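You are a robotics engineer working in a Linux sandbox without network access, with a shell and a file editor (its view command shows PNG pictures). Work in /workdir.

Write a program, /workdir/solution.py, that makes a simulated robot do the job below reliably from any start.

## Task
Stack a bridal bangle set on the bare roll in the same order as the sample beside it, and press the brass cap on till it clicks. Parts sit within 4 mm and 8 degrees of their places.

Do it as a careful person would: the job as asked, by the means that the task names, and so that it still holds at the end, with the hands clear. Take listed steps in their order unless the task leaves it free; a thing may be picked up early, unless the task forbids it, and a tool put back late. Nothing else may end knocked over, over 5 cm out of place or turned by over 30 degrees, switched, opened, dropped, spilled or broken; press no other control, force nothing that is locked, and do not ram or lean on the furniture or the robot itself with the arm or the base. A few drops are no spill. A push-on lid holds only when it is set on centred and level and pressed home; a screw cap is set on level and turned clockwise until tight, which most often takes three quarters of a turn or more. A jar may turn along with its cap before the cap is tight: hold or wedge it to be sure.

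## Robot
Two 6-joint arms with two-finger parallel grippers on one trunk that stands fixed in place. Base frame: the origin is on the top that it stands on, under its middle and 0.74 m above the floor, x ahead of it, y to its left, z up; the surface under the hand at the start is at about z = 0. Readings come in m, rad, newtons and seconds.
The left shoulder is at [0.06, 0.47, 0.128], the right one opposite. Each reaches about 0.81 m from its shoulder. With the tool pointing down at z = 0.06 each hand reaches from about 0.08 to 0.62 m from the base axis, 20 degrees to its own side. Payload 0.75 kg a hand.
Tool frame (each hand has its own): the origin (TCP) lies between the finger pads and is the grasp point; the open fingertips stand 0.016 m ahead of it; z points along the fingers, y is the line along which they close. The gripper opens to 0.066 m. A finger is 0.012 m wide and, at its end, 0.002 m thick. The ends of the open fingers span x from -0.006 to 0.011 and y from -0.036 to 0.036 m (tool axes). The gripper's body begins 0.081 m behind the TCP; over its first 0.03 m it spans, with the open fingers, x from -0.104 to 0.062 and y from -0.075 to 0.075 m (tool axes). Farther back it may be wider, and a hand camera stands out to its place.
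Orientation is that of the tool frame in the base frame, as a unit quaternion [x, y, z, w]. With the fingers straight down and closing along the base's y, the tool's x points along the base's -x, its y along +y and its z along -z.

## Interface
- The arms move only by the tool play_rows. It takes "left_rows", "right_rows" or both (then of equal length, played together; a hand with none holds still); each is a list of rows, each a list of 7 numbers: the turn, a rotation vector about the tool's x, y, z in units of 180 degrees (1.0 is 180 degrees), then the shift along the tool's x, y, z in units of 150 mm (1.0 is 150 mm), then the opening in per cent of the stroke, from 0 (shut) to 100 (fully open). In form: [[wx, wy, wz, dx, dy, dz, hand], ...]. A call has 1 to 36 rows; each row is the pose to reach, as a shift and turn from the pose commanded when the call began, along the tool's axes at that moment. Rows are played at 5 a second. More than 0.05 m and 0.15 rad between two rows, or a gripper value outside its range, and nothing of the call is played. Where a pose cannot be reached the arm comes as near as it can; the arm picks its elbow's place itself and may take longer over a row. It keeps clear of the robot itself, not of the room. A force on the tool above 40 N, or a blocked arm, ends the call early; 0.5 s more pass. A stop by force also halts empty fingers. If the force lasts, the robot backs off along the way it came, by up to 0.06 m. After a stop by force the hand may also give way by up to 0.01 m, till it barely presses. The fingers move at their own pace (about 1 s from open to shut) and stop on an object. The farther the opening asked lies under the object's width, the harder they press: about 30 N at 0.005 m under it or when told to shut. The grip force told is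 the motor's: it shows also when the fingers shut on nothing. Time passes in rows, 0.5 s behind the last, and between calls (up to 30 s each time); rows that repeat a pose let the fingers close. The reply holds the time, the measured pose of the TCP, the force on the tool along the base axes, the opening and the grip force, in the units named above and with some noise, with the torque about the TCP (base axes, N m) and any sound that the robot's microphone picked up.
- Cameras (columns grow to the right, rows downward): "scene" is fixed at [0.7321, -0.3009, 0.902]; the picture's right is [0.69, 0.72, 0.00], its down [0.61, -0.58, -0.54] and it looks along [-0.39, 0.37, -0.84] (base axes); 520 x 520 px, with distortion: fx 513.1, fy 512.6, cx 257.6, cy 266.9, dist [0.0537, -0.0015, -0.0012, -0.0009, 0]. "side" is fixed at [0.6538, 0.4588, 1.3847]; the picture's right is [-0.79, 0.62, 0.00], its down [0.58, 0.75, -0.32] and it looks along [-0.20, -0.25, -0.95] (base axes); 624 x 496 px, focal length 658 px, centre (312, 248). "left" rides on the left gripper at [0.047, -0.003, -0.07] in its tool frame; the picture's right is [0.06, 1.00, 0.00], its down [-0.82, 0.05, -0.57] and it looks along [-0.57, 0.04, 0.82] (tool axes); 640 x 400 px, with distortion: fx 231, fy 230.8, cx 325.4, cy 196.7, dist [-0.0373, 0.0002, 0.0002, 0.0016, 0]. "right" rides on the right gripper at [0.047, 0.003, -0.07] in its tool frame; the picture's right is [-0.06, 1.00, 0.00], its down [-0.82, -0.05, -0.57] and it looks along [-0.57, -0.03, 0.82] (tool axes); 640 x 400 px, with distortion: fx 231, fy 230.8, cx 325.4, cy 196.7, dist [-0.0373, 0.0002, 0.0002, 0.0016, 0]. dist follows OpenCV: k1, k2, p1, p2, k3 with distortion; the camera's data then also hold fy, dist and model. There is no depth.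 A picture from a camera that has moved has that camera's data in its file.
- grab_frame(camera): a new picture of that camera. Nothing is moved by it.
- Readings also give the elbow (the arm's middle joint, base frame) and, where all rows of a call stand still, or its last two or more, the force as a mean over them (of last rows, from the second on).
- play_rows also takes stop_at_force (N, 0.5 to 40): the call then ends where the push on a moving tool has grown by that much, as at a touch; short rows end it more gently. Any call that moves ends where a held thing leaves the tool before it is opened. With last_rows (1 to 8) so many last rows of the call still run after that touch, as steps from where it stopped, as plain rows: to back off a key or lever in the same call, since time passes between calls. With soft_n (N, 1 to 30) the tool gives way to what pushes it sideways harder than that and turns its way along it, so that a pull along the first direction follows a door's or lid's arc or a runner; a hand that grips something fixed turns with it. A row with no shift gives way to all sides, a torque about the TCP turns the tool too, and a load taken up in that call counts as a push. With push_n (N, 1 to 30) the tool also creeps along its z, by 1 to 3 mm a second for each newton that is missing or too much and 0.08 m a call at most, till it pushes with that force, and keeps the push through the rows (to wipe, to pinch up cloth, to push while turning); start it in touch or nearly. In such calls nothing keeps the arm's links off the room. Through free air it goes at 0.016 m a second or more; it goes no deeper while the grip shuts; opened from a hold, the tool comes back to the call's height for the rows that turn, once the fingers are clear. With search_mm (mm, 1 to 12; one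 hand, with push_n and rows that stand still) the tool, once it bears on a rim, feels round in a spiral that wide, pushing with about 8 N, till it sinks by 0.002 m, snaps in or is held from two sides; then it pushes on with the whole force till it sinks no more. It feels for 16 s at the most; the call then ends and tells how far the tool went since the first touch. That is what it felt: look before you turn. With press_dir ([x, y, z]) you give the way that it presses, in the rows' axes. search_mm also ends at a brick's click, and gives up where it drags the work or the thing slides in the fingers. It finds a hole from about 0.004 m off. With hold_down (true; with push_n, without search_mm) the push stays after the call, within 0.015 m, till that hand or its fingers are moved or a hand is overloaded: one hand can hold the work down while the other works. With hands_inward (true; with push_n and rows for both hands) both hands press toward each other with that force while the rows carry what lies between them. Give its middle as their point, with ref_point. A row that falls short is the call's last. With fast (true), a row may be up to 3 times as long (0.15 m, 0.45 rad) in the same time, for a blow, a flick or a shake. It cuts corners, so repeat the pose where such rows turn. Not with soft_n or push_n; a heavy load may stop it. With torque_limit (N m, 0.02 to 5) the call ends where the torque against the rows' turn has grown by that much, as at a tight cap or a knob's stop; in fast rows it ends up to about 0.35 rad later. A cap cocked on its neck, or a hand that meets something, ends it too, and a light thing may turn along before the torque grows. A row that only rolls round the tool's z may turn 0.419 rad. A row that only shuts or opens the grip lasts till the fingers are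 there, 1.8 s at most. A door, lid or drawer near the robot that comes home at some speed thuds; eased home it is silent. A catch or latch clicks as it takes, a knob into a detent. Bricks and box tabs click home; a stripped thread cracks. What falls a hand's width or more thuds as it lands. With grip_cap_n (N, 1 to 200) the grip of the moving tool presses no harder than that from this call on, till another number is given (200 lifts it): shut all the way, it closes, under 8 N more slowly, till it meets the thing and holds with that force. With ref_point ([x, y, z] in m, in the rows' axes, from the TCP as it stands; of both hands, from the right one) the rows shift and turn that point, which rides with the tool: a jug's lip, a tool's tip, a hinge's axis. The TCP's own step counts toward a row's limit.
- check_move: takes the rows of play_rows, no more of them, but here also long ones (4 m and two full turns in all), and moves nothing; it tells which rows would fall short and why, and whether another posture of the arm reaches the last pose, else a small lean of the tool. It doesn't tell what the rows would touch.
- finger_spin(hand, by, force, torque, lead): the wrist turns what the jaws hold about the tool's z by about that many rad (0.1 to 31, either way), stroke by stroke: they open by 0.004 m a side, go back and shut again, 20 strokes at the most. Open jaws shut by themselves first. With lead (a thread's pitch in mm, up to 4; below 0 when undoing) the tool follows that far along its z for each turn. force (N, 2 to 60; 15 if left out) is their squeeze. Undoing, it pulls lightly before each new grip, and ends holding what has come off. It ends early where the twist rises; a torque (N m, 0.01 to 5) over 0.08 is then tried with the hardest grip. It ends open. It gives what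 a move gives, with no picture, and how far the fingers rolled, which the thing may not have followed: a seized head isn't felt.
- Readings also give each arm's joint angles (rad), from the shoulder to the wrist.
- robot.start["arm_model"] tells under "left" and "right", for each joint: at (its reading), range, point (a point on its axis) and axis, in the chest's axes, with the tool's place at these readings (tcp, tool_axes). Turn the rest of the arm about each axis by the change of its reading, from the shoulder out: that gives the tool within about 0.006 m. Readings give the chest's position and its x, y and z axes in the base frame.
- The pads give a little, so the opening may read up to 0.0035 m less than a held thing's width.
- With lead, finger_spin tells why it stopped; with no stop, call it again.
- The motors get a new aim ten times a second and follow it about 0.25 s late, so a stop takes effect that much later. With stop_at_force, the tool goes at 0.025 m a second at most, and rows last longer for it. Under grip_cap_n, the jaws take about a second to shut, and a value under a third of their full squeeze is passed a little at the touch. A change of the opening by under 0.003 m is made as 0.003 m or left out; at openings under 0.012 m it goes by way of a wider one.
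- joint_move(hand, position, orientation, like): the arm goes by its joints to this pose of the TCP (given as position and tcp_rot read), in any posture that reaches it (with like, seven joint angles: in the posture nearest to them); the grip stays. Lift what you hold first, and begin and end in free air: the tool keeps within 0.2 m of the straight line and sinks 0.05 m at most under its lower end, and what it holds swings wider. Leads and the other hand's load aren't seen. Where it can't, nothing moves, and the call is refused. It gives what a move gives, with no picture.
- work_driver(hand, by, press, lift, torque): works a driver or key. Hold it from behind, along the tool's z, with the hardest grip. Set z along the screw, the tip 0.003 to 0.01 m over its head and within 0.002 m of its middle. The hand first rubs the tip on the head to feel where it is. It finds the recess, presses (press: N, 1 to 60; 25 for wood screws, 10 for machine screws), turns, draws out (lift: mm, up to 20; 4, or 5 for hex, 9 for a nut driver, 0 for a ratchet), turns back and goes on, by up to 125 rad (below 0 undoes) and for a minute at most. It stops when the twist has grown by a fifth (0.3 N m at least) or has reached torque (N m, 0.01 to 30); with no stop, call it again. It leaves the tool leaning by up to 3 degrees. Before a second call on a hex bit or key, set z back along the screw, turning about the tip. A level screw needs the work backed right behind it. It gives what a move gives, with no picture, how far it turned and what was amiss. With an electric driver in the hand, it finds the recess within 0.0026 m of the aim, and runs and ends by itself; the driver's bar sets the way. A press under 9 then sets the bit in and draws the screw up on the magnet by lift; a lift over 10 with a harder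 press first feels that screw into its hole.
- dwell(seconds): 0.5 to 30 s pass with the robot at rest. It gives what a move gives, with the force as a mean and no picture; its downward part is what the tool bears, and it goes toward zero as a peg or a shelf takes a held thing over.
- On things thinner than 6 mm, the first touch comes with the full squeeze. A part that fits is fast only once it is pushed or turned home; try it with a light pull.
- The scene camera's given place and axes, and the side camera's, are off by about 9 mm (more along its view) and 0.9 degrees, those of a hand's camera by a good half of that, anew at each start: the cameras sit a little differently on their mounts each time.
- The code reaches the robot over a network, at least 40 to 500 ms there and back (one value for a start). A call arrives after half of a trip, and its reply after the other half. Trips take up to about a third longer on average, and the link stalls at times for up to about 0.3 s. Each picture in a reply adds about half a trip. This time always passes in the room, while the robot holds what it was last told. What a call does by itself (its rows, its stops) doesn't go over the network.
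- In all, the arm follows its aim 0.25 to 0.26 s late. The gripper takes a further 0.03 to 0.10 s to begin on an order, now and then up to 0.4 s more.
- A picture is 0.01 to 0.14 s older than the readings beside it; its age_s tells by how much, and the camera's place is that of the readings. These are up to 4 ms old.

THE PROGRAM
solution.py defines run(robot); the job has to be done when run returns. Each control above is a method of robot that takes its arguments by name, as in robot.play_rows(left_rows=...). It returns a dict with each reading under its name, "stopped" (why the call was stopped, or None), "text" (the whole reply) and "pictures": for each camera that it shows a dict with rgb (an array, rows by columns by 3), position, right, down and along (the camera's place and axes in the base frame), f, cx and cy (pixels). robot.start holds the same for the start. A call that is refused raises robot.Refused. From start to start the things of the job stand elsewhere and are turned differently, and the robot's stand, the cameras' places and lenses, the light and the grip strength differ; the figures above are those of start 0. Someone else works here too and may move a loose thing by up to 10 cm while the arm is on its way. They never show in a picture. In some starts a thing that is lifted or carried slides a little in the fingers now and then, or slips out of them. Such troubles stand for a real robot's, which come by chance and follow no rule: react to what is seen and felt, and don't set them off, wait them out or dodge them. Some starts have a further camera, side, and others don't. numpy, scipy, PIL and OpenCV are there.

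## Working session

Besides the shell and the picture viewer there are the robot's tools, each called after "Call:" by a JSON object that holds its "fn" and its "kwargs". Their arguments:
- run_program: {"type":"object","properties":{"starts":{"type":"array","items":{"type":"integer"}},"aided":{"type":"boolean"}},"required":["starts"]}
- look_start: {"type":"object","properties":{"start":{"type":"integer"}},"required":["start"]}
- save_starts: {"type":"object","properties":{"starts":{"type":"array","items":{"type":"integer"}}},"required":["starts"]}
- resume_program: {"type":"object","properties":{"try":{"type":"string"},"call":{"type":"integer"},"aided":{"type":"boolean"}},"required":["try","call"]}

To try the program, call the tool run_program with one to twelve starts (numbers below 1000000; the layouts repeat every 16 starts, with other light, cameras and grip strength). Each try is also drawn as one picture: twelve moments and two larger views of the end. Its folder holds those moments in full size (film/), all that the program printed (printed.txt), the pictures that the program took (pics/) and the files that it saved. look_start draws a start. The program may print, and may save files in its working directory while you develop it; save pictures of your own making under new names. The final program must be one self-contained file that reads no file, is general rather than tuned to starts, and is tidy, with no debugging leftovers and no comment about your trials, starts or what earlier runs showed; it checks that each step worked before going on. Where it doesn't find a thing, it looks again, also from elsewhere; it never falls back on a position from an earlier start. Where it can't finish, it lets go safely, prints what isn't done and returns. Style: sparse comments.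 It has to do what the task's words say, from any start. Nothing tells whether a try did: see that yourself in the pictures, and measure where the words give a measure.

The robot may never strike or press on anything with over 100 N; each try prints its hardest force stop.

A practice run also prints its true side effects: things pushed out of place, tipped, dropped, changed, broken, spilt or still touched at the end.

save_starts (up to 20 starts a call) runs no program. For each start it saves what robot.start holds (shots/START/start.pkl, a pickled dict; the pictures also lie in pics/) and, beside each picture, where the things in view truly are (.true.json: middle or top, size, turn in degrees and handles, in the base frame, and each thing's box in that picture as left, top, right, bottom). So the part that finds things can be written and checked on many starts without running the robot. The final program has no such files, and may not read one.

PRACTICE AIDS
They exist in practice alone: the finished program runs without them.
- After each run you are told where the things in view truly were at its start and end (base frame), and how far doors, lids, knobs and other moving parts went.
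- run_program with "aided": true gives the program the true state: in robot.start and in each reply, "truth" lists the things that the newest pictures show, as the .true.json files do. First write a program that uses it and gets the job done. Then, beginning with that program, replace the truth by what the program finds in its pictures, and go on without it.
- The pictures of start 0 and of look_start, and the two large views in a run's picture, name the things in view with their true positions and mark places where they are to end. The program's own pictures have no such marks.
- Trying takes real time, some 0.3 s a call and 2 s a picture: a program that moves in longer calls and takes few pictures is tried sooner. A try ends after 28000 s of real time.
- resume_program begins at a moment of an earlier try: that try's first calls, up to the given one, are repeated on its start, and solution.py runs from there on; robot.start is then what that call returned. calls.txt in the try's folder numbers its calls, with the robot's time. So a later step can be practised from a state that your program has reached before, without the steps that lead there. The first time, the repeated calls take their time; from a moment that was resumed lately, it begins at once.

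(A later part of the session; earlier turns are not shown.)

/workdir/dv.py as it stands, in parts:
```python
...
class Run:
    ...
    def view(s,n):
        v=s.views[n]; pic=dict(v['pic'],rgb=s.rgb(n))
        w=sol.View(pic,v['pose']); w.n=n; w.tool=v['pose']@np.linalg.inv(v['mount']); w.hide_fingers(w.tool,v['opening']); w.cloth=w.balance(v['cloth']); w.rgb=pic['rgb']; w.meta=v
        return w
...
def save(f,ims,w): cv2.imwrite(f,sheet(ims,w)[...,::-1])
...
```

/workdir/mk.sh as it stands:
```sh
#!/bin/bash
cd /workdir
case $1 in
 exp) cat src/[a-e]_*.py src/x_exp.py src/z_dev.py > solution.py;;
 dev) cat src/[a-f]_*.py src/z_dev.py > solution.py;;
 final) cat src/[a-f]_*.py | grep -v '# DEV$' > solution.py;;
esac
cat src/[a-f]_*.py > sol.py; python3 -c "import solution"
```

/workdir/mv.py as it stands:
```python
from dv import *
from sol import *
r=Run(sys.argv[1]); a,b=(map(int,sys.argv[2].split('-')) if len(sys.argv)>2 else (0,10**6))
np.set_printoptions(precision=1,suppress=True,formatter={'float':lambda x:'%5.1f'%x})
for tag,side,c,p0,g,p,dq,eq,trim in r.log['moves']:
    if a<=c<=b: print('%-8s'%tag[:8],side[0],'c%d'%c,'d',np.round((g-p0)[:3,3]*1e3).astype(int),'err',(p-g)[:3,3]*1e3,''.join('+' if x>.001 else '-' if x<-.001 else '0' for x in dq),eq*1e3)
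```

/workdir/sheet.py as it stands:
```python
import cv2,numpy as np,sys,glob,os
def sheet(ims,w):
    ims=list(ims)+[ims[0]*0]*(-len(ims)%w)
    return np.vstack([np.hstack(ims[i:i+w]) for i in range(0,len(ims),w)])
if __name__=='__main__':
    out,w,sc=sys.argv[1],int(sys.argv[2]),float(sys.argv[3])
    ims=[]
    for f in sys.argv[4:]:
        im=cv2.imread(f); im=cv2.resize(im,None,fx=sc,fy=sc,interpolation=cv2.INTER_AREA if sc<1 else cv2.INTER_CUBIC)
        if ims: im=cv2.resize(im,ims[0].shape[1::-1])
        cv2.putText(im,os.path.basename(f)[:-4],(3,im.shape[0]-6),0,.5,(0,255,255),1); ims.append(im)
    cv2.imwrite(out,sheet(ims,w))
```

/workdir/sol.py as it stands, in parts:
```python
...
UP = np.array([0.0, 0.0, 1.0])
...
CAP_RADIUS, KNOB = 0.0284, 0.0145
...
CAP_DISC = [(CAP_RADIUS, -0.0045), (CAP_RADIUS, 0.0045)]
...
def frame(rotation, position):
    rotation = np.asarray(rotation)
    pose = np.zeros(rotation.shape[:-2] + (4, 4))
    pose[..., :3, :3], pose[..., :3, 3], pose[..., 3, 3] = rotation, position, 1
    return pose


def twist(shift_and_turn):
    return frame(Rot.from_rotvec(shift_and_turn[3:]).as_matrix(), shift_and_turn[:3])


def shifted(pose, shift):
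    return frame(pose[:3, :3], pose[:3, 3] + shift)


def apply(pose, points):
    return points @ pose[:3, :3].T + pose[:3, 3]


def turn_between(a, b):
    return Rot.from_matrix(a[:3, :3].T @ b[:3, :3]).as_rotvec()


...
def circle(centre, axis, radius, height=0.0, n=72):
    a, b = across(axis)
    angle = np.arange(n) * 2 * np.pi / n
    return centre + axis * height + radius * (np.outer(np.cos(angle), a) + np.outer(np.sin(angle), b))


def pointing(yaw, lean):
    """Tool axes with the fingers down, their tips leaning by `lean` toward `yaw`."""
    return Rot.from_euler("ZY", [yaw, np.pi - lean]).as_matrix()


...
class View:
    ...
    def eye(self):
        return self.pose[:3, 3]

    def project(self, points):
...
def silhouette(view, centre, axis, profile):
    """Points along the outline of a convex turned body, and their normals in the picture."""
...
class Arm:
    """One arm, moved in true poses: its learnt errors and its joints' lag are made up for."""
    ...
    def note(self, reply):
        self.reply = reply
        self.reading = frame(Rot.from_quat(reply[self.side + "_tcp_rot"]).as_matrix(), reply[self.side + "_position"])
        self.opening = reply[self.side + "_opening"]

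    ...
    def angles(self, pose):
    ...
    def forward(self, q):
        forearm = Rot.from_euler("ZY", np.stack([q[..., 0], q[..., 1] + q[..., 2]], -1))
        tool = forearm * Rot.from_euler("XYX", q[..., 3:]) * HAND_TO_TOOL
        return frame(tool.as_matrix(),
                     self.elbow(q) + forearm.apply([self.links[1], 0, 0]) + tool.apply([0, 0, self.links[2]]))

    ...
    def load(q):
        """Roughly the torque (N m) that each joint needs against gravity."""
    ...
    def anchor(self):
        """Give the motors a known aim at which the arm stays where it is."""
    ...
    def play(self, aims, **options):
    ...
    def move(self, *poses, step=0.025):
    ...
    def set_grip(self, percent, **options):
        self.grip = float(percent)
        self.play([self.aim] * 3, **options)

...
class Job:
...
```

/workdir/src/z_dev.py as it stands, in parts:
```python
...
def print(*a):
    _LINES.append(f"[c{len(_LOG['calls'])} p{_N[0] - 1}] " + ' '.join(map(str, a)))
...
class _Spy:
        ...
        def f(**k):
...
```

View /workdir/v/o.png

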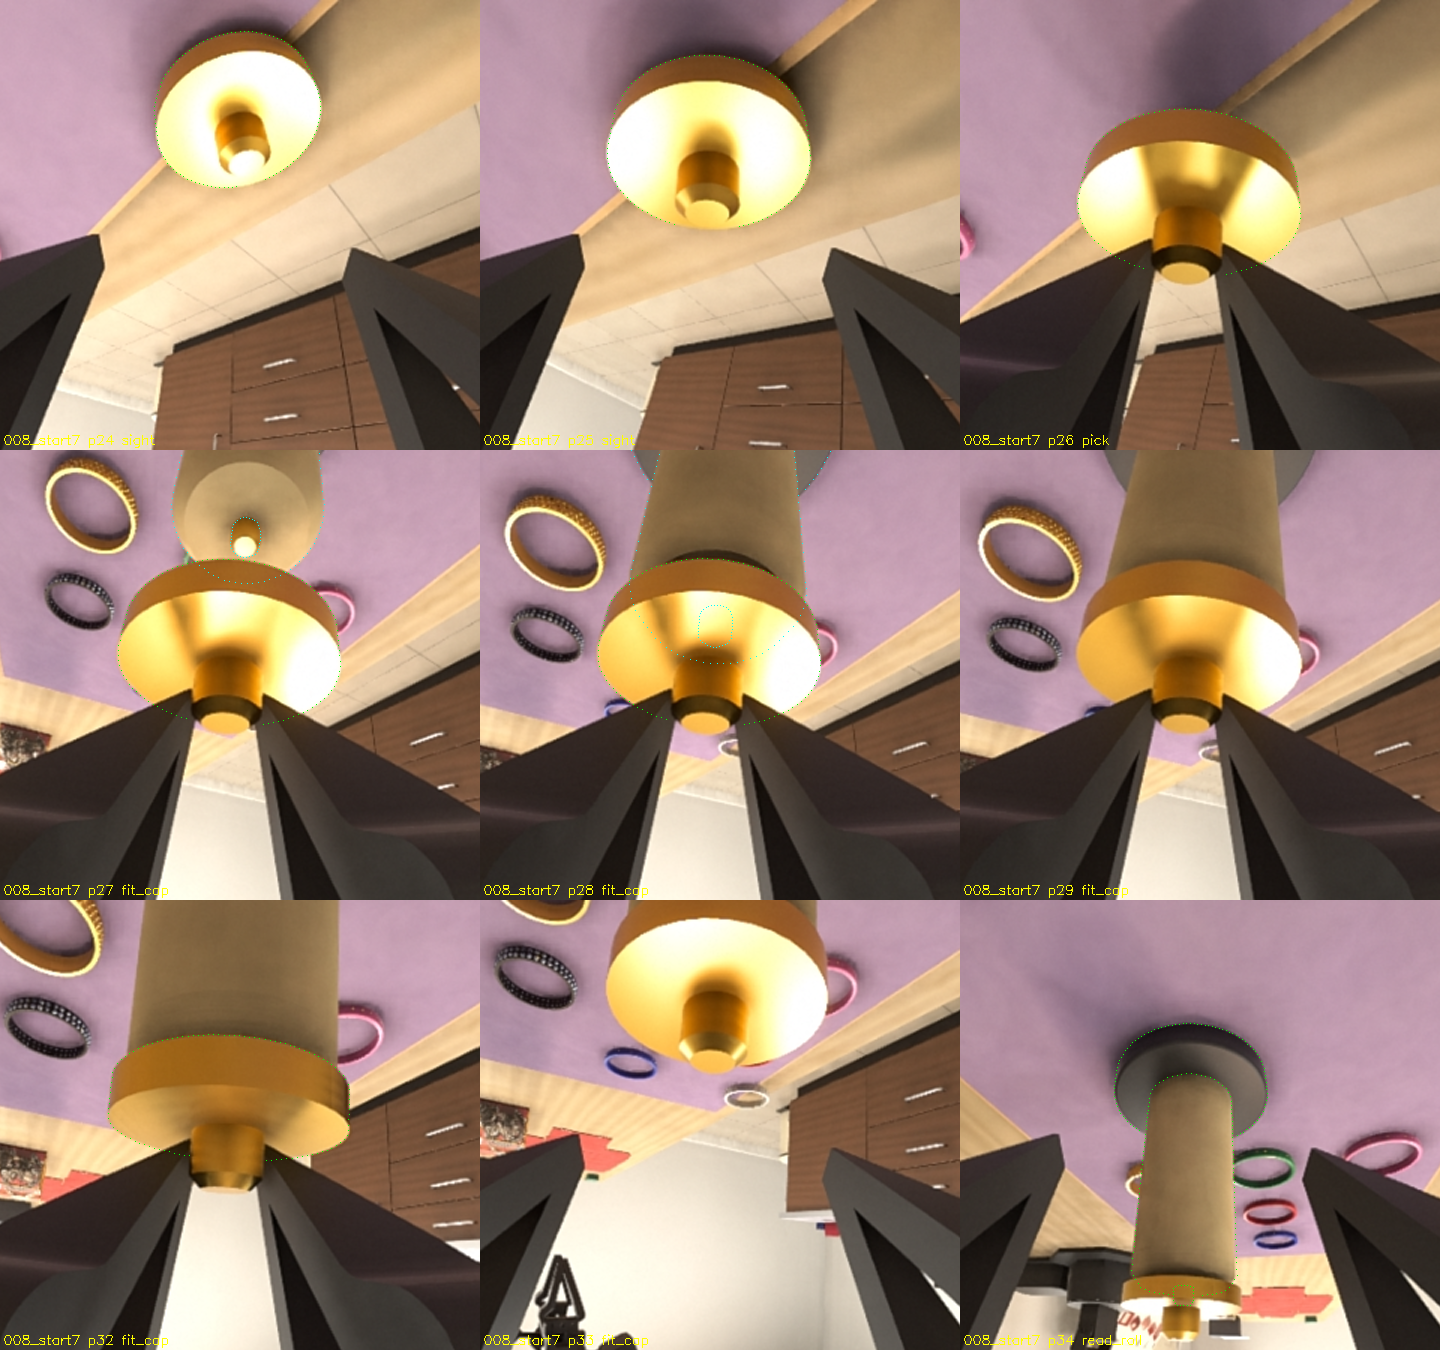

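```bash
cd /workdir && python3 mv.py 008_start7 54-75; cat > t15.py <<'EOF'
from dv import *
from sol import *
import pickle
st=pickle.load(open('shots/0/start.pkl','rb'))
class R:
    start=st
    def grab_frame(s,camera): return st
arms={s:Arm(R(),s) for s in('left','right')}
def jac(a,q):
    p=a.forward(q); return np.array([np.r_[(a.forward(q+d*1e-6)-p)[:3,3], p[:3,:3]@turn_between(p,a.forward(q+d*1e-6))]/1e-6 for d in np.eye(6)]).T
def trace(name):
    r=Run(name); aim={}; out=[]
    for i,(n,k,a) in enumerate(r.log['calls']):
        if n=='joint_move': side=k['hand']; aim[side]=frame(Rot.from_quat(k['orientation']).as_matrix(),k['position'])
        elif n=='play_rows':
            side='left' if 'left_rows' in k else 'right'; row=np.array(k[side+'_rows'][-1]); aim[side]=aim[side]@twist(np.r_[row[3:6]*.15,row[:3]*np.pi])
            if 'push_n' in k: continue
        else: continue
        A=arms[side]; A.note(a); q=A.angles(A.reading)
        out.append((side,i+1,q,q-A.angles(aim[side]),jac(A,q).T@np.r_[a[side+'_wrist_force'],a[side+'_torque']],A.load(q)))
    return out
if __name__=='__main__':
  for name in ['007_start0','007_start2','008_start7','008_start13','006_start1','006_start3']:
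    o=trace(name)
    for side in('left','right'):
        d,t,l=[np.array([x[k] for x in o if x[0]==side]) for k in(3,4,5)]
        s=''
        for j in range(6):
            X=np.c_[t[:,j],l[:,j],np.ones(len(t))]; c=np.linalg.lstsq(X,d[:,j],rcond=None)[0]
            s+=' | %.1f %.1f %.1f (%.1f/%.1f)'%(*c*1e3,(X@c-d[:,j]).std()*1e3,d[:,j].std()*1e3)
        print(name,side[0],s)
EOF
python3 t15.py; python3 - <<'EOF'
import sys; sys.path.insert(0,'/workdir')
from dv import *
r=Run('008_start13')
for i in range(70,84):
    n,k,a=r.log['calls'][i]
    if n!='grab_frame': print(i+1,n,k.get('push_n'),a['left_position'],a['left_joint angles'],a['left_wrist_force'],a['left_torque'],a['clock'])
print(r.log['calls'][76][2].keys()); print(r.log['calls'][76][2].get('heard'))
EOF
```

```text
travel   r c54 d [  60 -131   24] err [ -0.3  -1.3  -0.5] -+-++- [  2.0   0.8  -2.4   3.9   1.3   5.6]
travel   l c55 d [ 170 -438 -171] err [ -1.6   0.0   0.2] -+---- [  1.5   2.1  -2.3   0.6  -3.9   2.8]
travel   l c57 d [ 12   3 -30] err [  0.2   0.3  -0.5] ++---+ [ -0.1  -1.5   1.8  -1.9  -1.8  -4.6]
pick     l c60 d [ -6  -1 -21] err [  0.1   0.4  -0.8] --+--+ [ -0.9   1.2  -5.4   1.9   5.2  -3.9]
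settle   l c61 d [0 0 1] err [  0.1   0.3  -0.8] 0+-++- [  0.0   0.8  -4.5  -1.1   4.9   0.3]
settle   l c62 d [0 0 1] err [  1.2  -0.5   3.3] 00--+0 [  0.7  -0.4  12.3  -6.9  -8.8   5.1]
settle   l c63 d [-1  0 -3] err [  0.8  -1.1   3.2] 00+--+ [  0.7  -0.2  10.5  -2.0  -6.4   2.7]
pick     l c65 d [-1  1 32] err [  0.2  -0.6  -1.4] 0--++- [ -0.2  -5.0   4.7   2.6  -1.4  -1.9]
fit_cap  l c67 d [-198  -61  151] err [ -1.7  -0.4  -0.8] --++-- [  1.1   0.8  -3.5   6.1   1.2   5.0]
fit_cap  l c69 d [  1   1 -37] err [  0.2  -0.2  -1.0] +++--+ [ -0.5  -5.5   7.6   1.1  -9.1  -0.9]
settle   l c71 d [ 0  0 -2] err [  0.2  -0.3   0.1] 00++-0 [ -0.5  -0.4   0.4   1.6   1.4   0.4]
fit_cap  l c72 d [ 0  0 -6] err [  0.3  -0.4  -2.2] 0++0-+ [ -1.3  -3.5  -1.7   4.5   3.7  -9.7]
007_start0 l  | 2.3 0.0 -0.1 (2.8/2.9) | 4.1 -0.1 11.9 (11.8/14.4) | 3.0 0.8 8.5 (4.8/7.5) | 0.2 0.0 0.1 (3.5/3.5) | -0.8 -24.4 -3.9 (5.4/5.8) | 27.7 0.0 0.1 (4.6/4.7)
007_start0 r  | 6.5 0.0 -0.4 (3.6/4.1) | -19.2 -4.2 3.9 (10.5/14.1) | 2.5 8.4 36.5 (5.4/8.7) | -8.1 0.0 -0.3 (3.2/3.5) | -0.9 -31.2 -4.7 (4.3/5.7) | 80.4 0.0 -0.5 (4.4/4.8)
007_start2 l  | 2.7 0.0 0.7 (3.1/3.2) | 1.9 -1.2 7.6 (15.4/15.9) | 3.2 -4.0 -8.4 (4.8/9.2) | -3.7 0.0 -0.4 (3.5/3.5) | -1.8 -9.2 -1.0 (4.1/5.1) | 40.1 0.0 0.7 (4.2/4.3)
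007_start2 r  | 2.0 0.0 0.3 (2.2/2.3) | 3.8 -1.0 8.5 (12.4/15.9) | 3.0 6.2 29.4 (4.2/8.7) | 3.6 0.0 0.9 (3.1/3.1) | -1.7 -33.3 -7.5 (5.4/6.7) | 40.2 0.0 -0.1 (5.1/5.3)
008_start7 l  | 1.8 0.0 0.9 (3.4/3.5) | 1.4 -0.1 18.1 (15.5/15.6) | 2.3 1.2 8.9 (4.6/7.0) | -0.5 0.0 -0.1 (3.4/3.4) | -1.2 -11.1 -1.0 (3.6/4.5) | 13.5 0.0 0.9 (5.2/5.2)
008_start7 r  | 5.6 0.0 0.0 (3.1/3.5) | -14.0 0.2 17.4 (9.8/12.6) | 2.1 0.6 9.6 (3.7/6.0) | -0.3 0.0 1.8 (3.8/3.8) | -0.6 -7.8 -2.6 (3.2/3.4) | 30.1 0.0 1.1 (4.9/4.9)
008_start13 l  | 3.3 0.0 0.3 (2.8/3.0) | 2.4 -0.4 12.8 (14.0/14.5) | 1.7 1.1 7.9 (4.6/6.3) | -7.6 0.0 -0.2 (4.4/4.5) | 0.0 -11.8 -1.7 (4.1/4.5) | 44.3 0.0 1.9 (5.4/5.5)
008_start13 r  | 8.2 0.0 0.7 (4.5/5.0) | -11.1 -2.5 8.1 (11.6/13.9) | 2.5 11.3 46.1 (4.3/8.1) | 5.7 0.0 -0.8 (2.3/2.4) | -1.6 -47.1 -6.1 (3.6/6.8) | -43.8 0.0 2.4 (7.0/7.1)
006_start1 l  | 5.8 0.0 -0.0 (2.1/2.8) | -5.6 -2.1 1.0 (11.2/12.0) | 3.3 -0.8 2.3 (3.4/7.9) | 0.8 0.0 0.7 (3.7/3.7) | -1.6 -17.3 -2.2 (3.6/5.0) | 73.4 0.0 0.5 (4.5/4.9)
006_start1 r  | 6.8 0.0 -0.0 (3.8/4.2) | -5.2 1.5 20.7 (11.3/13.0) | 2.9 -0.8 4.0 (3.7/8.2) | -4.1 0.0 0.7 (3.7/3.8) | -1.3 -20.8 -4.0 (2.0/4.3) | 73.5 0.0 -0.4 (5.0/5.2)
006_start3 l  | 3.7 0.0 1.0 (3.8/3.9) | -24.0 -5.1 -3.1 (12.0/14.5) | 3.4 -4.8 -12.2 (3.0/6.9) | -0.0 0.0 -0.8 (5.3/5.3) | -1.5 -13.6 -2.3 (3.7/4.6) | 90.4 0.0 1.7 (5.0/5.5)
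006_start3 r  | 4.7 0.0 -0.1 (2.6/2.8) | -12.3 -2.0 10.1 (9.1/11.1) | 1.5 14.3 56.2 (4.2/6.5) | 2.0 0.0 1.1 (3.5/3.6) | -0.3 -31.7 -4.5 (3.4/4.9) | 60.3 0.0 -0.1 (4.3/4.5)
71 play_rows None [0.3102, 0.0941, 0.1783] [0.977, 0.033, 0.0, 1.772, 0.017, 0.867, 0.024] [-2.5, 1.4, 0.8] [-0.01, -0.05, 0.01] 154.8
72 play_rows None [0.3108, 0.0944, 0.175] [0.977, 0.033, 0.0, 1.784, 0.012, 0.85, 0.035] [0.7, -0.1, 6.0] [0.23, 0.25, 0.01] 156.5
74 play_rows 10 [0.3116, 0.0929, 0.1711] [0.979, 0.035, 0.0, 1.799, 0.012, 0.82, 0.035] [-1.4, 1.4, 14.2] [0.17, 0.11, 0.0] 160.1
75 joint_move None [0.3113, 0.0934, 0.1715] [0.979, 0.033, 0.0, 1.799, 0.014, 0.822, 0.035] [-2.8, 2.7, 4.1] [-0.17, -0.19, 0.05] 161.1
77 play_rows 20 [0.3133, 0.0898, 0.1713] [0.979, 0.019, 0.0, 1.84, 0.012, 0.735, 0.035] [-2.1, 3.5, 22.3] [0.37, 0.32, -0.05] 164.7
78 joint_move None [0.3133, 0.0899, 0.1714] [0.979, 0.019, 0.0, 1.84, 0.012, 0.735, 0.037] [0.2, 0.8, 3.1] [-0.17, -0.24, 0.02] 165.7
80 play_rows 30 [0.3188, 0.0821, 0.1736] [0.981, 0.005, 0.0, 1.89, 0.01, 0.595, 0.037] [0.5, 1.8, 35.3] [0.4, 0.28, -0.05] 169.2
81 joint_move None [0.319, 0.0823, 0.1739] [0.979, 0.003, 0.0, 1.89, 0.01, 0.595, 0.037] [0.2, 0.5, 1.0] [-0.19, -0.22, 0.03] 170.3
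83 play_rows None [0.3185, 0.0825, 0.174] [0.979, 0.003, 0.0, 1.89, 0.014, 0.597, 0.035] [-0.4, 0.1, -2.0] [-0.15, -0.12, -0.03] 172.7
84 play_rows None [0.3115, 0.0979, 0.2026] [0.963, -0.112, 0.0, 1.962, 0.052, 0.55, -0.007] [4.8, -7.5, 0.7] [0.12, 0.08, -0.01] 174.7
dict_keys(['stopped', 'text', 'clock', 'left_position', 'left_tcp_rot', 'left_wrist_force', 'left_mean force', 'left_torque', 'left_opening', 'left_finger_force', 'left_joint angles', 'left_elbow', 'right_position', 'right_tcp_rot', 'right_wrist_force', 'right_mean force', 'right_torque', 'right_opening', 'right_finger_force', 'right_joint angles', 'right_elbow', "left joints allow a turn about the tool's z of", 'chest position', 'chest axes', 'heard', 'pictures'])
snap
```

```bash
cd /workdir && cp src/x_exp.py x_cap.py && cat > src/x_exp.py <<'EOF'


def run(robot):
    job = Job(robot)
    arm = job.arms[1]
    arm.anchor()
    arm.set_grip(0)
    for lean, yaw in ((0.0, 0.25), (0.3, 0.25), (0.2, 1.4)):
        pose = frame(pointing(yaw, lean), [0.48, -0.37, 0.03])
        arm.move(shifted(pose, 0.15 * UP), pose)
        for i in range(16):
            try:
                arm.play([shifted(arm.aim, -0.002 * UP)] + [shifted(arm.aim, -0.004 * UP)] * 3)
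            except Trouble as e:
                print(e)
                break
            print(lean, (arm.reading - arm.aim)[:3, 3] * 1e3, (arm.angles(arm.reading) - arm.angles(arm.aim)) * 1e3, arm.reply["right_wrist_force"], arm.reply["right_torque"])
            if arm.reply["right_wrist_force"][2] > 30:
                break
        arm.play([pose] * 4)
EOF
./mk.sh exp
```

```text
(no output)
```

Call:
{"fn": "run_program", "kwargs": {"starts": [0,16], "aided": true}}

```text
start 0: the program ran to its end; ended at 60 s after 30 calls; force stops 0; side effects: none; picture: runs/009_start0/film.png
truly, at the start (base frame, m): bare bangle roll middle [0.335, 0.148, 0.078], turned 90.0 degrees; beaded gold bangle middle [0.279, 0.018, 0.015], turned 90.0 degrees; red bangle middle [0.532, 0.494, 0.013], turned 98.0 degrees; carved white bangle middle [0.497, -0.181, 0.014], turned 125.0 degrees; red bangle middle [0.377, 0.278, 0.013], turned 90.0 degrees; green bangle middle [0.354, 0.003, 0.013], turned 175.0 degrees; studded black bangle middle [0.496, 0.273, 0.014], turned 3.0 degrees; studded black bangle middle [0.279, -0.08, 0.014], turned 90.0 degrees; green bangle middle [0.377, 0.376, 0.013], turned 90.0 degrees; red bangle middle [0.377, -0.08, 0.013], turned 90.0 degrees; carved white bangle middle [0.377, 0.493, 0.014], turned -61.0 degrees; red bangle middle [0.459, -0.069, 0.013], turned -164.0 degrees; beaded gold bangle middle [0.515, 0.385, 0.015], turned -13.0 degrees; brass roll cap middle [0.45, 0.185, 0.021], turned -95.0 degrees; sample bangle set middle [0.26, 0.308, 0.085], turned 90.0 degrees; blue bangle middle [0.377, -0.178, 0.013], turned 90.0 degrees
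truly, at the end (base frame, m): bare bangle roll middle [0.335, 0.148, 0.078], turned 90.0 degrees; beaded gold bangle middle [0.279, 0.018, 0.015], turned 90.0 degrees; red bangle middle [0.532, 0.494, 0.013], turned 98.0 degrees; carved white bangle middle [0.497, -0.181, 0.014], turned 125.0 degrees; red bangle middle [0.377, 0.278, 0.013], turned 90.0 degrees; green bangle middle [0.354, 0.003, 0.013], turned 175.0 degrees; studded black bangle middle [0.496, 0.273, 0.014], turned 3.0 degrees; studded black bangle middle [0.279, -0.08, 0.014], turned 90.0 degrees; green bangle middle [0.377, 0.376, 0.013], turned 90.0 degrees; red bangle middle [0.377, -0.08, 0.013], turned 90.0 degrees; carved white bangle middle [0.377, 0.493, 0.014], turned -61.0 degrees; red bangle middle [0.459, -0.069, 0.013], turned -164.0 degrees; beaded gold bangle middle [0.515, 0.385, 0.015], turned -13.0 degrees; brass roll cap middle [0.45, 0.185, 0.021], turned -95.0 degrees; blue bangle middle [0.377, -0.178, 0.013], turned 90.0 degrees; sample bangle set middle [0.26, 0.308, 0.085], turned 90.0 degrees
[c29 p1] 0.2 [-0.9811 -1.5587 13.5212] [ -2.8751 -30.2922  -3.8205  -7.3882  31.151   14.7258] [-15.0, -5.3, 30.4] [-0.35, 0.56, -0.08]
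[c30 p1] real 29 cpu 0

start 16: the program ran to its end; ended at 64 s after 30 calls; force stops 0; side effects: none; picture: runs/009_start16/film.png
truly, at the start (base frame, m): bare bangle roll middle [0.335, 0.148, 0.078], turned 90.0 degrees; beaded gold bangle middle [0.279, 0.018, 0.015], turned 90.0 degrees; red bangle middle [0.532, 0.494, 0.013], turned 98.0 degrees; carved white bangle middle [0.497, -0.181, 0.014], turned 125.0 degrees; red bangle middle [0.377, 0.278, 0.013], turned 90.0 degrees; green bangle middle [0.354, 0.003, 0.013], turned 175.0 degrees; studded black bangle middle [0.496, 0.273, 0.014], turned 3.0 degrees; studded black bangle middle [0.279, -0.08, 0.014], turned 90.0 degrees; green bangle middle [0.377, 0.376, 0.013], turned 90.0 degrees; red bangle middle [0.377, -0.08, 0.013], turned 90.0 degrees; carved white bangle middle [0.377, 0.493, 0.014], turned -61.0 degrees; red bangle middle [0.459, -0.069, 0.013], turned -164.0 degrees; beaded gold bangle middle [0.515, 0.385, 0.015], turned -13.0 degrees; brass roll cap middle [0.45, 0.185, 0.021], turned -95.0 degrees; sample bangle set middle [0.26, 0.308, 0.085], turned 90.0 degrees; purple work board middle [0.365, 0.148, 0.005], turned 90.0 degrees
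truly, at the end (base frame, m): bare bangle roll middle [0.335, 0.148, 0.078], turned 90.0 degrees; beaded gold bangle middle [0.279, 0.018, 0.015], turned 90.0 degrees; red bangle middle [0.532, 0.494, 0.013], turned 98.0 degrees; carved white bangle middle [0.497, -0.181, 0.014], turned 125.0 degrees; red bangle middle [0.377, 0.278, 0.013], turned 90.0 degrees; green bangle middle [0.354, 0.003, 0.013], turned 175.0 degrees; studded black bangle middle [0.496, 0.273, 0.014], turned 3.0 degrees; studded black bangle middle [0.279, -0.08, 0.014], turned 90.0 degrees; green bangle middle [0.377, 0.376, 0.013], turned 90.0 degrees; red bangle middle [0.377, -0.08, 0.013], turned 90.0 degrees; carved white bangle middle [0.377, 0.493, 0.014], turned -61.0 degrees; red bangle middle [0.459, -0.069, 0.013], turned -164.0 degrees; beaded gold bangle middle [0.515, 0.385, 0.015], turned -13.0 degrees; brass roll cap middle [0.45, 0.185, 0.021], turned -95.0 degrees; blue bangle middle [0.377, -0.178, 0.013], turned 90.0 degrees; sample bangle set middle [0.26, 0.308, 0.085], turned 90.0 degrees
[c29 p1] 0.2 [-1.0011 -1.4026 13.8265] [ -3.4291 -28.8004  -7.4616  -6.0882  37.3031  11.5131] [-12.2, -6.0, 34.9] [-0.37, 0.68, 0.04]
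[c30 p1] real 30 cpu 0
```

```bash
cd /workdir && cat > t16.py <<'EOF'
from t15 import *
np.set_printoptions(formatter={'float':lambda x:'%6.2f'%x})
for name in ['009_start0','009_start16']:
    r=Run(name)
    for side,c,q,d,t,l in trace(name)[2:]:
        a=r.log['calls'][c-1][2]
        print(c,'z %.1f'%(a['right_position'][2]*1e3),d*1e3,t,a['right_wrist_force'])
EOF
python3 t16.py
```

```text
5 z 30.3 [  1.67   3.52  -2.10  -1.85   4.12  -1.57] [ -0.17  -1.72  -1.34  -0.02  -0.04   0.03] [1.4, 0.0, 4.2]
6 z 25.6 [  0.91   6.79  -4.89  -1.61   5.63  -0.46] [  0.07  -1.31  -1.19   0.08  -0.13   0.02] [1.6, 0.6, 3.1]
7 z 21.6 [  1.50   3.83   0.09  -1.63   3.62   0.17] [ -0.12  -1.37  -1.31   0.03  -0.18   0.05] [2.0, 0.3, 3.2]
8 z 19.3 [  1.30  -2.27   3.74  -1.89   4.08   0.12] [ -0.08  -1.34  -1.33   0.03  -0.20   0.04] [2.1, 0.4, 3.1]
9 z 16.0 [  1.36  -2.62   1.59  -1.90   6.58   0.19] [ -0.47  -4.61  -2.68  -0.15   0.27   0.03] [0.6, -0.9, 11.4]
10 z 15.9 [  1.36  -9.56  -2.02  -1.88  17.12   0.16] [  0.61  -6.87  -2.34   0.29   1.54   0.03] [-5.2, 0.3, 18.5]
11 z 15.9 [  1.83 -21.41   2.36  -2.94  16.65   1.20] [ -0.12  -9.60  -4.03   0.00   1.53   0.06] [-4.5, -1.2, 25.0]
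12 z 15.8 [  1.82 -28.58  -0.90  -2.91  27.08  -0.83] [  0.04 -11.88  -3.24   0.09   3.08   0.04] [-11.3, -2.5, 32.5]
13 z 19.5 [  1.72  16.92  12.64   0.50  -7.47   0.77] [  0.21   0.72   1.85   0.01   0.80  -0.03] [-5.1, -0.8, -0.9]
14 z 30.0 [ -5.20   5.65  -7.32   0.61  10.19  -5.26] [ -0.50  -1.23  -1.10  -0.15  -0.17  -0.01] [1.3, -0.9, 3.1]
15 z 26.7 [ -2.71   1.54  -3.39  -0.99   8.36  -1.62] [ -0.04  -1.54  -1.19   0.01  -0.12   0.01] [0.7, 0.1, 4.0]
16 z 22.0 [ -2.33   2.53  -2.00  -1.17   5.99  -1.11] [ -0.30  -1.23  -0.89  -0.05  -0.04   0.01] [0.6, -0.6, 3.3]
17 z 17.9 [ -1.85  -0.33   3.00  -1.41   3.83  -0.45] [  0.43  -1.34  -1.17   0.07  -0.16  -0.03] [0.9, 1.2, 3.4]
18 z 17.3 [ -1.85  -7.60   0.01  -1.63  14.11  -0.19] [ -0.05  -5.35  -1.44  -0.06   0.82  -0.04] [-6.3, -1.7, 15.2]
19 z 17.2 [ -1.67 -17.05  -1.20  -2.32  22.79   0.59] [ -0.13  -8.54  -1.59   0.02   1.65   0.04] [-12.4, -3.2, 24.7]
20 z 17.1 [ -1.82 -26.42  -2.55  -2.84  31.54   0.94] [ -1.01 -11.27  -1.14  -0.25   2.67  -0.01] [-19.0, -7.0, 33.3]
21 z 17.2 [  1.44  21.68  14.59  -0.73 -13.37  -3.40] [ -0.12   0.79   0.82   0.01   0.11   0.03] [-1.1, -0.5, -2.1]
22 z 31.1 [ -2.90  -1.57   1.92  -3.47   3.81   4.56] [  0.02  -1.35  -1.48   0.04  -0.29  -0.05] [2.4, 0.4, 3.1]
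23 z 26.6 [ -2.24   0.11   1.13  -3.49   2.53   7.89] [ -0.12  -0.94  -0.99  -0.02  -0.13  -0.05] [1.7, -0.1, 2.3]
24 z 22.6 [ -2.49  -1.00   2.95  -2.95   4.95   4.70] [  0.15  -1.48  -1.38   0.17  -0.17  -0.00] [1.8, 0.7, 3.5]
25 z 18.6 [ -2.47   0.67   0.17  -3.19   6.01   5.10] [ -0.23  -1.46  -1.11  -0.05  -0.04  -0.05] [1.1, -0.5, 3.6]
26 z 16.8 [ -2.54  -2.89  -2.74  -4.42  12.30   7.02] [ -0.47  -4.36  -1.65  -0.05   0.78  -0.01] [-2.6, -1.9, 11.7]
27 z 16.6 [ -2.71 -12.65  -1.38  -4.64  15.97   9.73] [ -0.91  -8.62  -3.17  -0.01   1.45   0.06] [-5.7, -3.6, 22.9]
28 z 16.6 [ -3.19 -21.08  -3.14  -5.02  24.43  11.32] [ -1.03  -9.99  -2.59  -0.12   2.37   0.06] [-10.2, -5.0, 27.5]
29 z 16.6 [ -2.88 -30.29  -3.82  -7.39  31.15  14.73] [ -0.80 -10.70  -1.59  -0.03   3.27   0.17] [-15.0, -5.3, 30.4]
30 z 19.7 [  0.81  17.43  10.95   0.02   0.69   0.96] [  0.29   1.27   2.03  -0.07   0.71  -0.01] [-4.5, -0.3, -2.3]
5 z 29.8 [  0.28   5.52  -3.50   2.55   6.84   1.50] [  0.53  -1.36  -1.13   0.21  -0.04  -0.01] [1.1, 1.5, 3.4]
6 z 26.1 [ -0.35   4.57  -3.09   2.56   7.39   0.85] [  0.31  -1.29  -0.97   0.10   0.03  -0.01] [0.8, 0.9, 3.3]
7 z 21.7 [ -0.63   4.89  -2.09   2.84   8.05   0.40] [ -0.02  -1.21  -0.77  -0.00   0.13   0.01] [0.5, 0.1, 3.2]
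8 z 18.7 [ -0.58   2.35  -1.73   2.59   8.24   0.55] [ -0.17  -0.96  -0.82  -0.13  -0.03  -0.03] [1.2, -0.2, 2.4]
9 z 15.8 [ -0.74   1.79  -5.13   2.86  14.19   0.24] [ -0.14  -3.59  -1.79  -0.01   0.48   0.02] [-0.5, -0.4, 9.3]
10 z 15.7 [  0.39  -7.22  -5.21  -0.01  19.53   2.90] [  0.13  -7.47  -3.92   0.00   0.71  -0.05] [-0.8, 0.0, 18.8]
11 z 15.7 [  0.54 -15.81  -6.42  -0.27  27.34   3.20] [  0.14  -9.37  -3.67   0.03   1.69  -0.04] [-5.2, -1.0, 24.6]
12 z 15.7 [ -0.17 -25.46  -5.84   1.57  32.21   1.48] [  0.34 -11.87  -3.54   0.15   2.89   0.03] [-10.4, -1.6, 32.2]
13 z 19.0 [ -0.40  19.47  10.32   0.69  -5.71  -1.45] [  0.39   1.01   2.17   0.26   0.88   0.06] [-5.8, -0.3, -1.5]
14 z 30.7 [ -2.57   2.85  -4.82  -5.45   9.76   5.77] [ -0.37  -1.88  -1.68  -0.12  -0.34  -0.01] [1.6, -0.5, 4.5]
15 z 26.6 [ -2.96   0.55  -0.84  -4.81   8.12   2.94] [ -0.17  -1.77  -1.59  -0.01  -0.30   0.02] [1.5, 0.0, 4.3]
16 z 21.2 [ -1.50   4.57  -1.76  -5.27   6.97   4.77] [  0.04  -1.14  -1.12  -0.01  -0.21  -0.01] [1.3, 0.4, 2.8]
17 z 17.4 [ -0.87   3.57  -0.53  -6.08   4.77   6.05] [ -0.63  -3.23  -2.17  -0.11  -0.24   0.03] [0.6, -1.3, 8.1]
18 z 17.3 [ -0.43  -5.52  -2.25  -8.01  13.54  12.06] [ -0.99  -6.98  -2.24  -0.26   0.79  -0.01] [-6.7, -4.0, 19.3]
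19 z 17.2 [ -0.43 -14.00  -5.53  -8.28  25.29  12.37] [ -0.46  -8.51  -1.63  -0.13   1.61  -0.01] [-12.0, -4.0, 24.5]
20 z 17.1 [ -0.30 -24.26  -4.95  -8.82  31.08  11.01] [ -0.78 -11.50  -2.02  -0.20   2.22  -0.01] [-16.8, -5.9, 33.2]
21 z 18.8 [  2.35  22.68   5.14  -2.05  -0.83   4.82] [  0.01   1.70   2.33   0.09   0.77   0.07] [-4.0, -0.8, -3.4]
22 z 30.2 [ -2.76   3.88  -3.80  -5.45   5.29   4.76] [ -0.31  -1.63  -1.41  -0.01  -0.16  -0.03] [1.7, -0.5, 3.9]
23 z 26.2 [ -1.95   2.22  -1.12  -5.04   6.92   5.46] [ -0.36  -0.50  -0.55  -0.10  -0.03  -0.01] [1.2, -0.7, 1.4]
24 z 21.2 [ -2.16   6.63  -4.54  -4.60   8.78   5.13] [  0.05  -1.35  -1.11   0.06  -0.06  -0.04] [1.2, 0.2, 3.3]
25 z 18.0 [ -0.53   2.47  -0.95  -7.00   5.21   5.09] [ -0.39  -1.49  -1.28  -0.04  -0.10   0.02] [1.7, -0.6, 3.7]
26 z 17.1 [ -2.56  -2.89  -3.81  -3.12  14.32   5.33] [ -0.57  -5.29  -2.20   0.02   0.76   0.05] [-2.6, -2.0, 13.9]
27 z 17.1 [ -1.90 -13.59  -1.89  -5.49  17.10   8.55] [ -0.72  -8.27  -3.50   0.08   1.09   0.03] [-4.1, -2.8, 21.5]
28 z 17.0 [ -2.63 -21.88  -3.50  -5.82  25.31   9.83] [ -0.77  -9.75  -2.06  -0.02   2.63   0.09] [-11.6, -4.6, 27.2]
29 z 16.9 [ -3.43 -28.79  -7.48  -6.09  37.31  11.51] [ -1.27 -12.82  -3.63  -0.07   2.83   0.08] [-12.2, -6.0, 34.9]
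30 z 18.9 [ -3.42  18.39  12.53   0.29  -1.09  -2.54] [  0.17   0.99   1.50  -0.04   0.44   0.03] [-3.3, -0.2, -2.0]
```

```bash
cd /workdir && cat > t17.py <<'EOF'
from dv import *
from sol import *
import sol
ims=[]
K=[(0.0085,0.0045),(0.0085,0.0155),(0.005,0.0185)]
for name,ns in (('008_start0',(25,26,27,28)),('008_start7',(24,25,26,32)),('008_start13',(24,25,27,32))):
    r=Run(name)
    for n in ns:
        v=r.view(n); f=[f for f in r.log['fits'] if f['n']==n][0]; c,a=f['r'][:2]
        if name=='008_start0' and n in(27,28):
            f0=[f for f in r.log['fits'] if f['n']==26][0]; T=v.pose@inv(f0['pose']); c=apply(T,f0['r'][0]); a=T[:3,:3]@f0['r'][1]
        m=v.project(c+a*.004).astype(int); S=2
        im=cv2.resize(np.pad(v.rgb,((100,100),(100,100),(0,0)))[m[1]+10:m[1]+190,m[0]+10:m[0]+190],None,fx=S,fy=S,interpolation=cv2.INTER_CUBIC)
        for pts in (silhouette(v,c,a,K)[0],silhouette(v,c,a,CAP_DISC)[0],circle(c,a,CAP_RADIUS,.0045)):
            for p in v.project(pts): cv2.circle(im,tuple(np.round((p-m+90+.5)*S-.5).astype(int).tolist()),0,(0,0,255),-1)
        ims.append(im)
save('v/o.png',ims,4)
EOF
python3 t17.py
```

```text
(no output)
```

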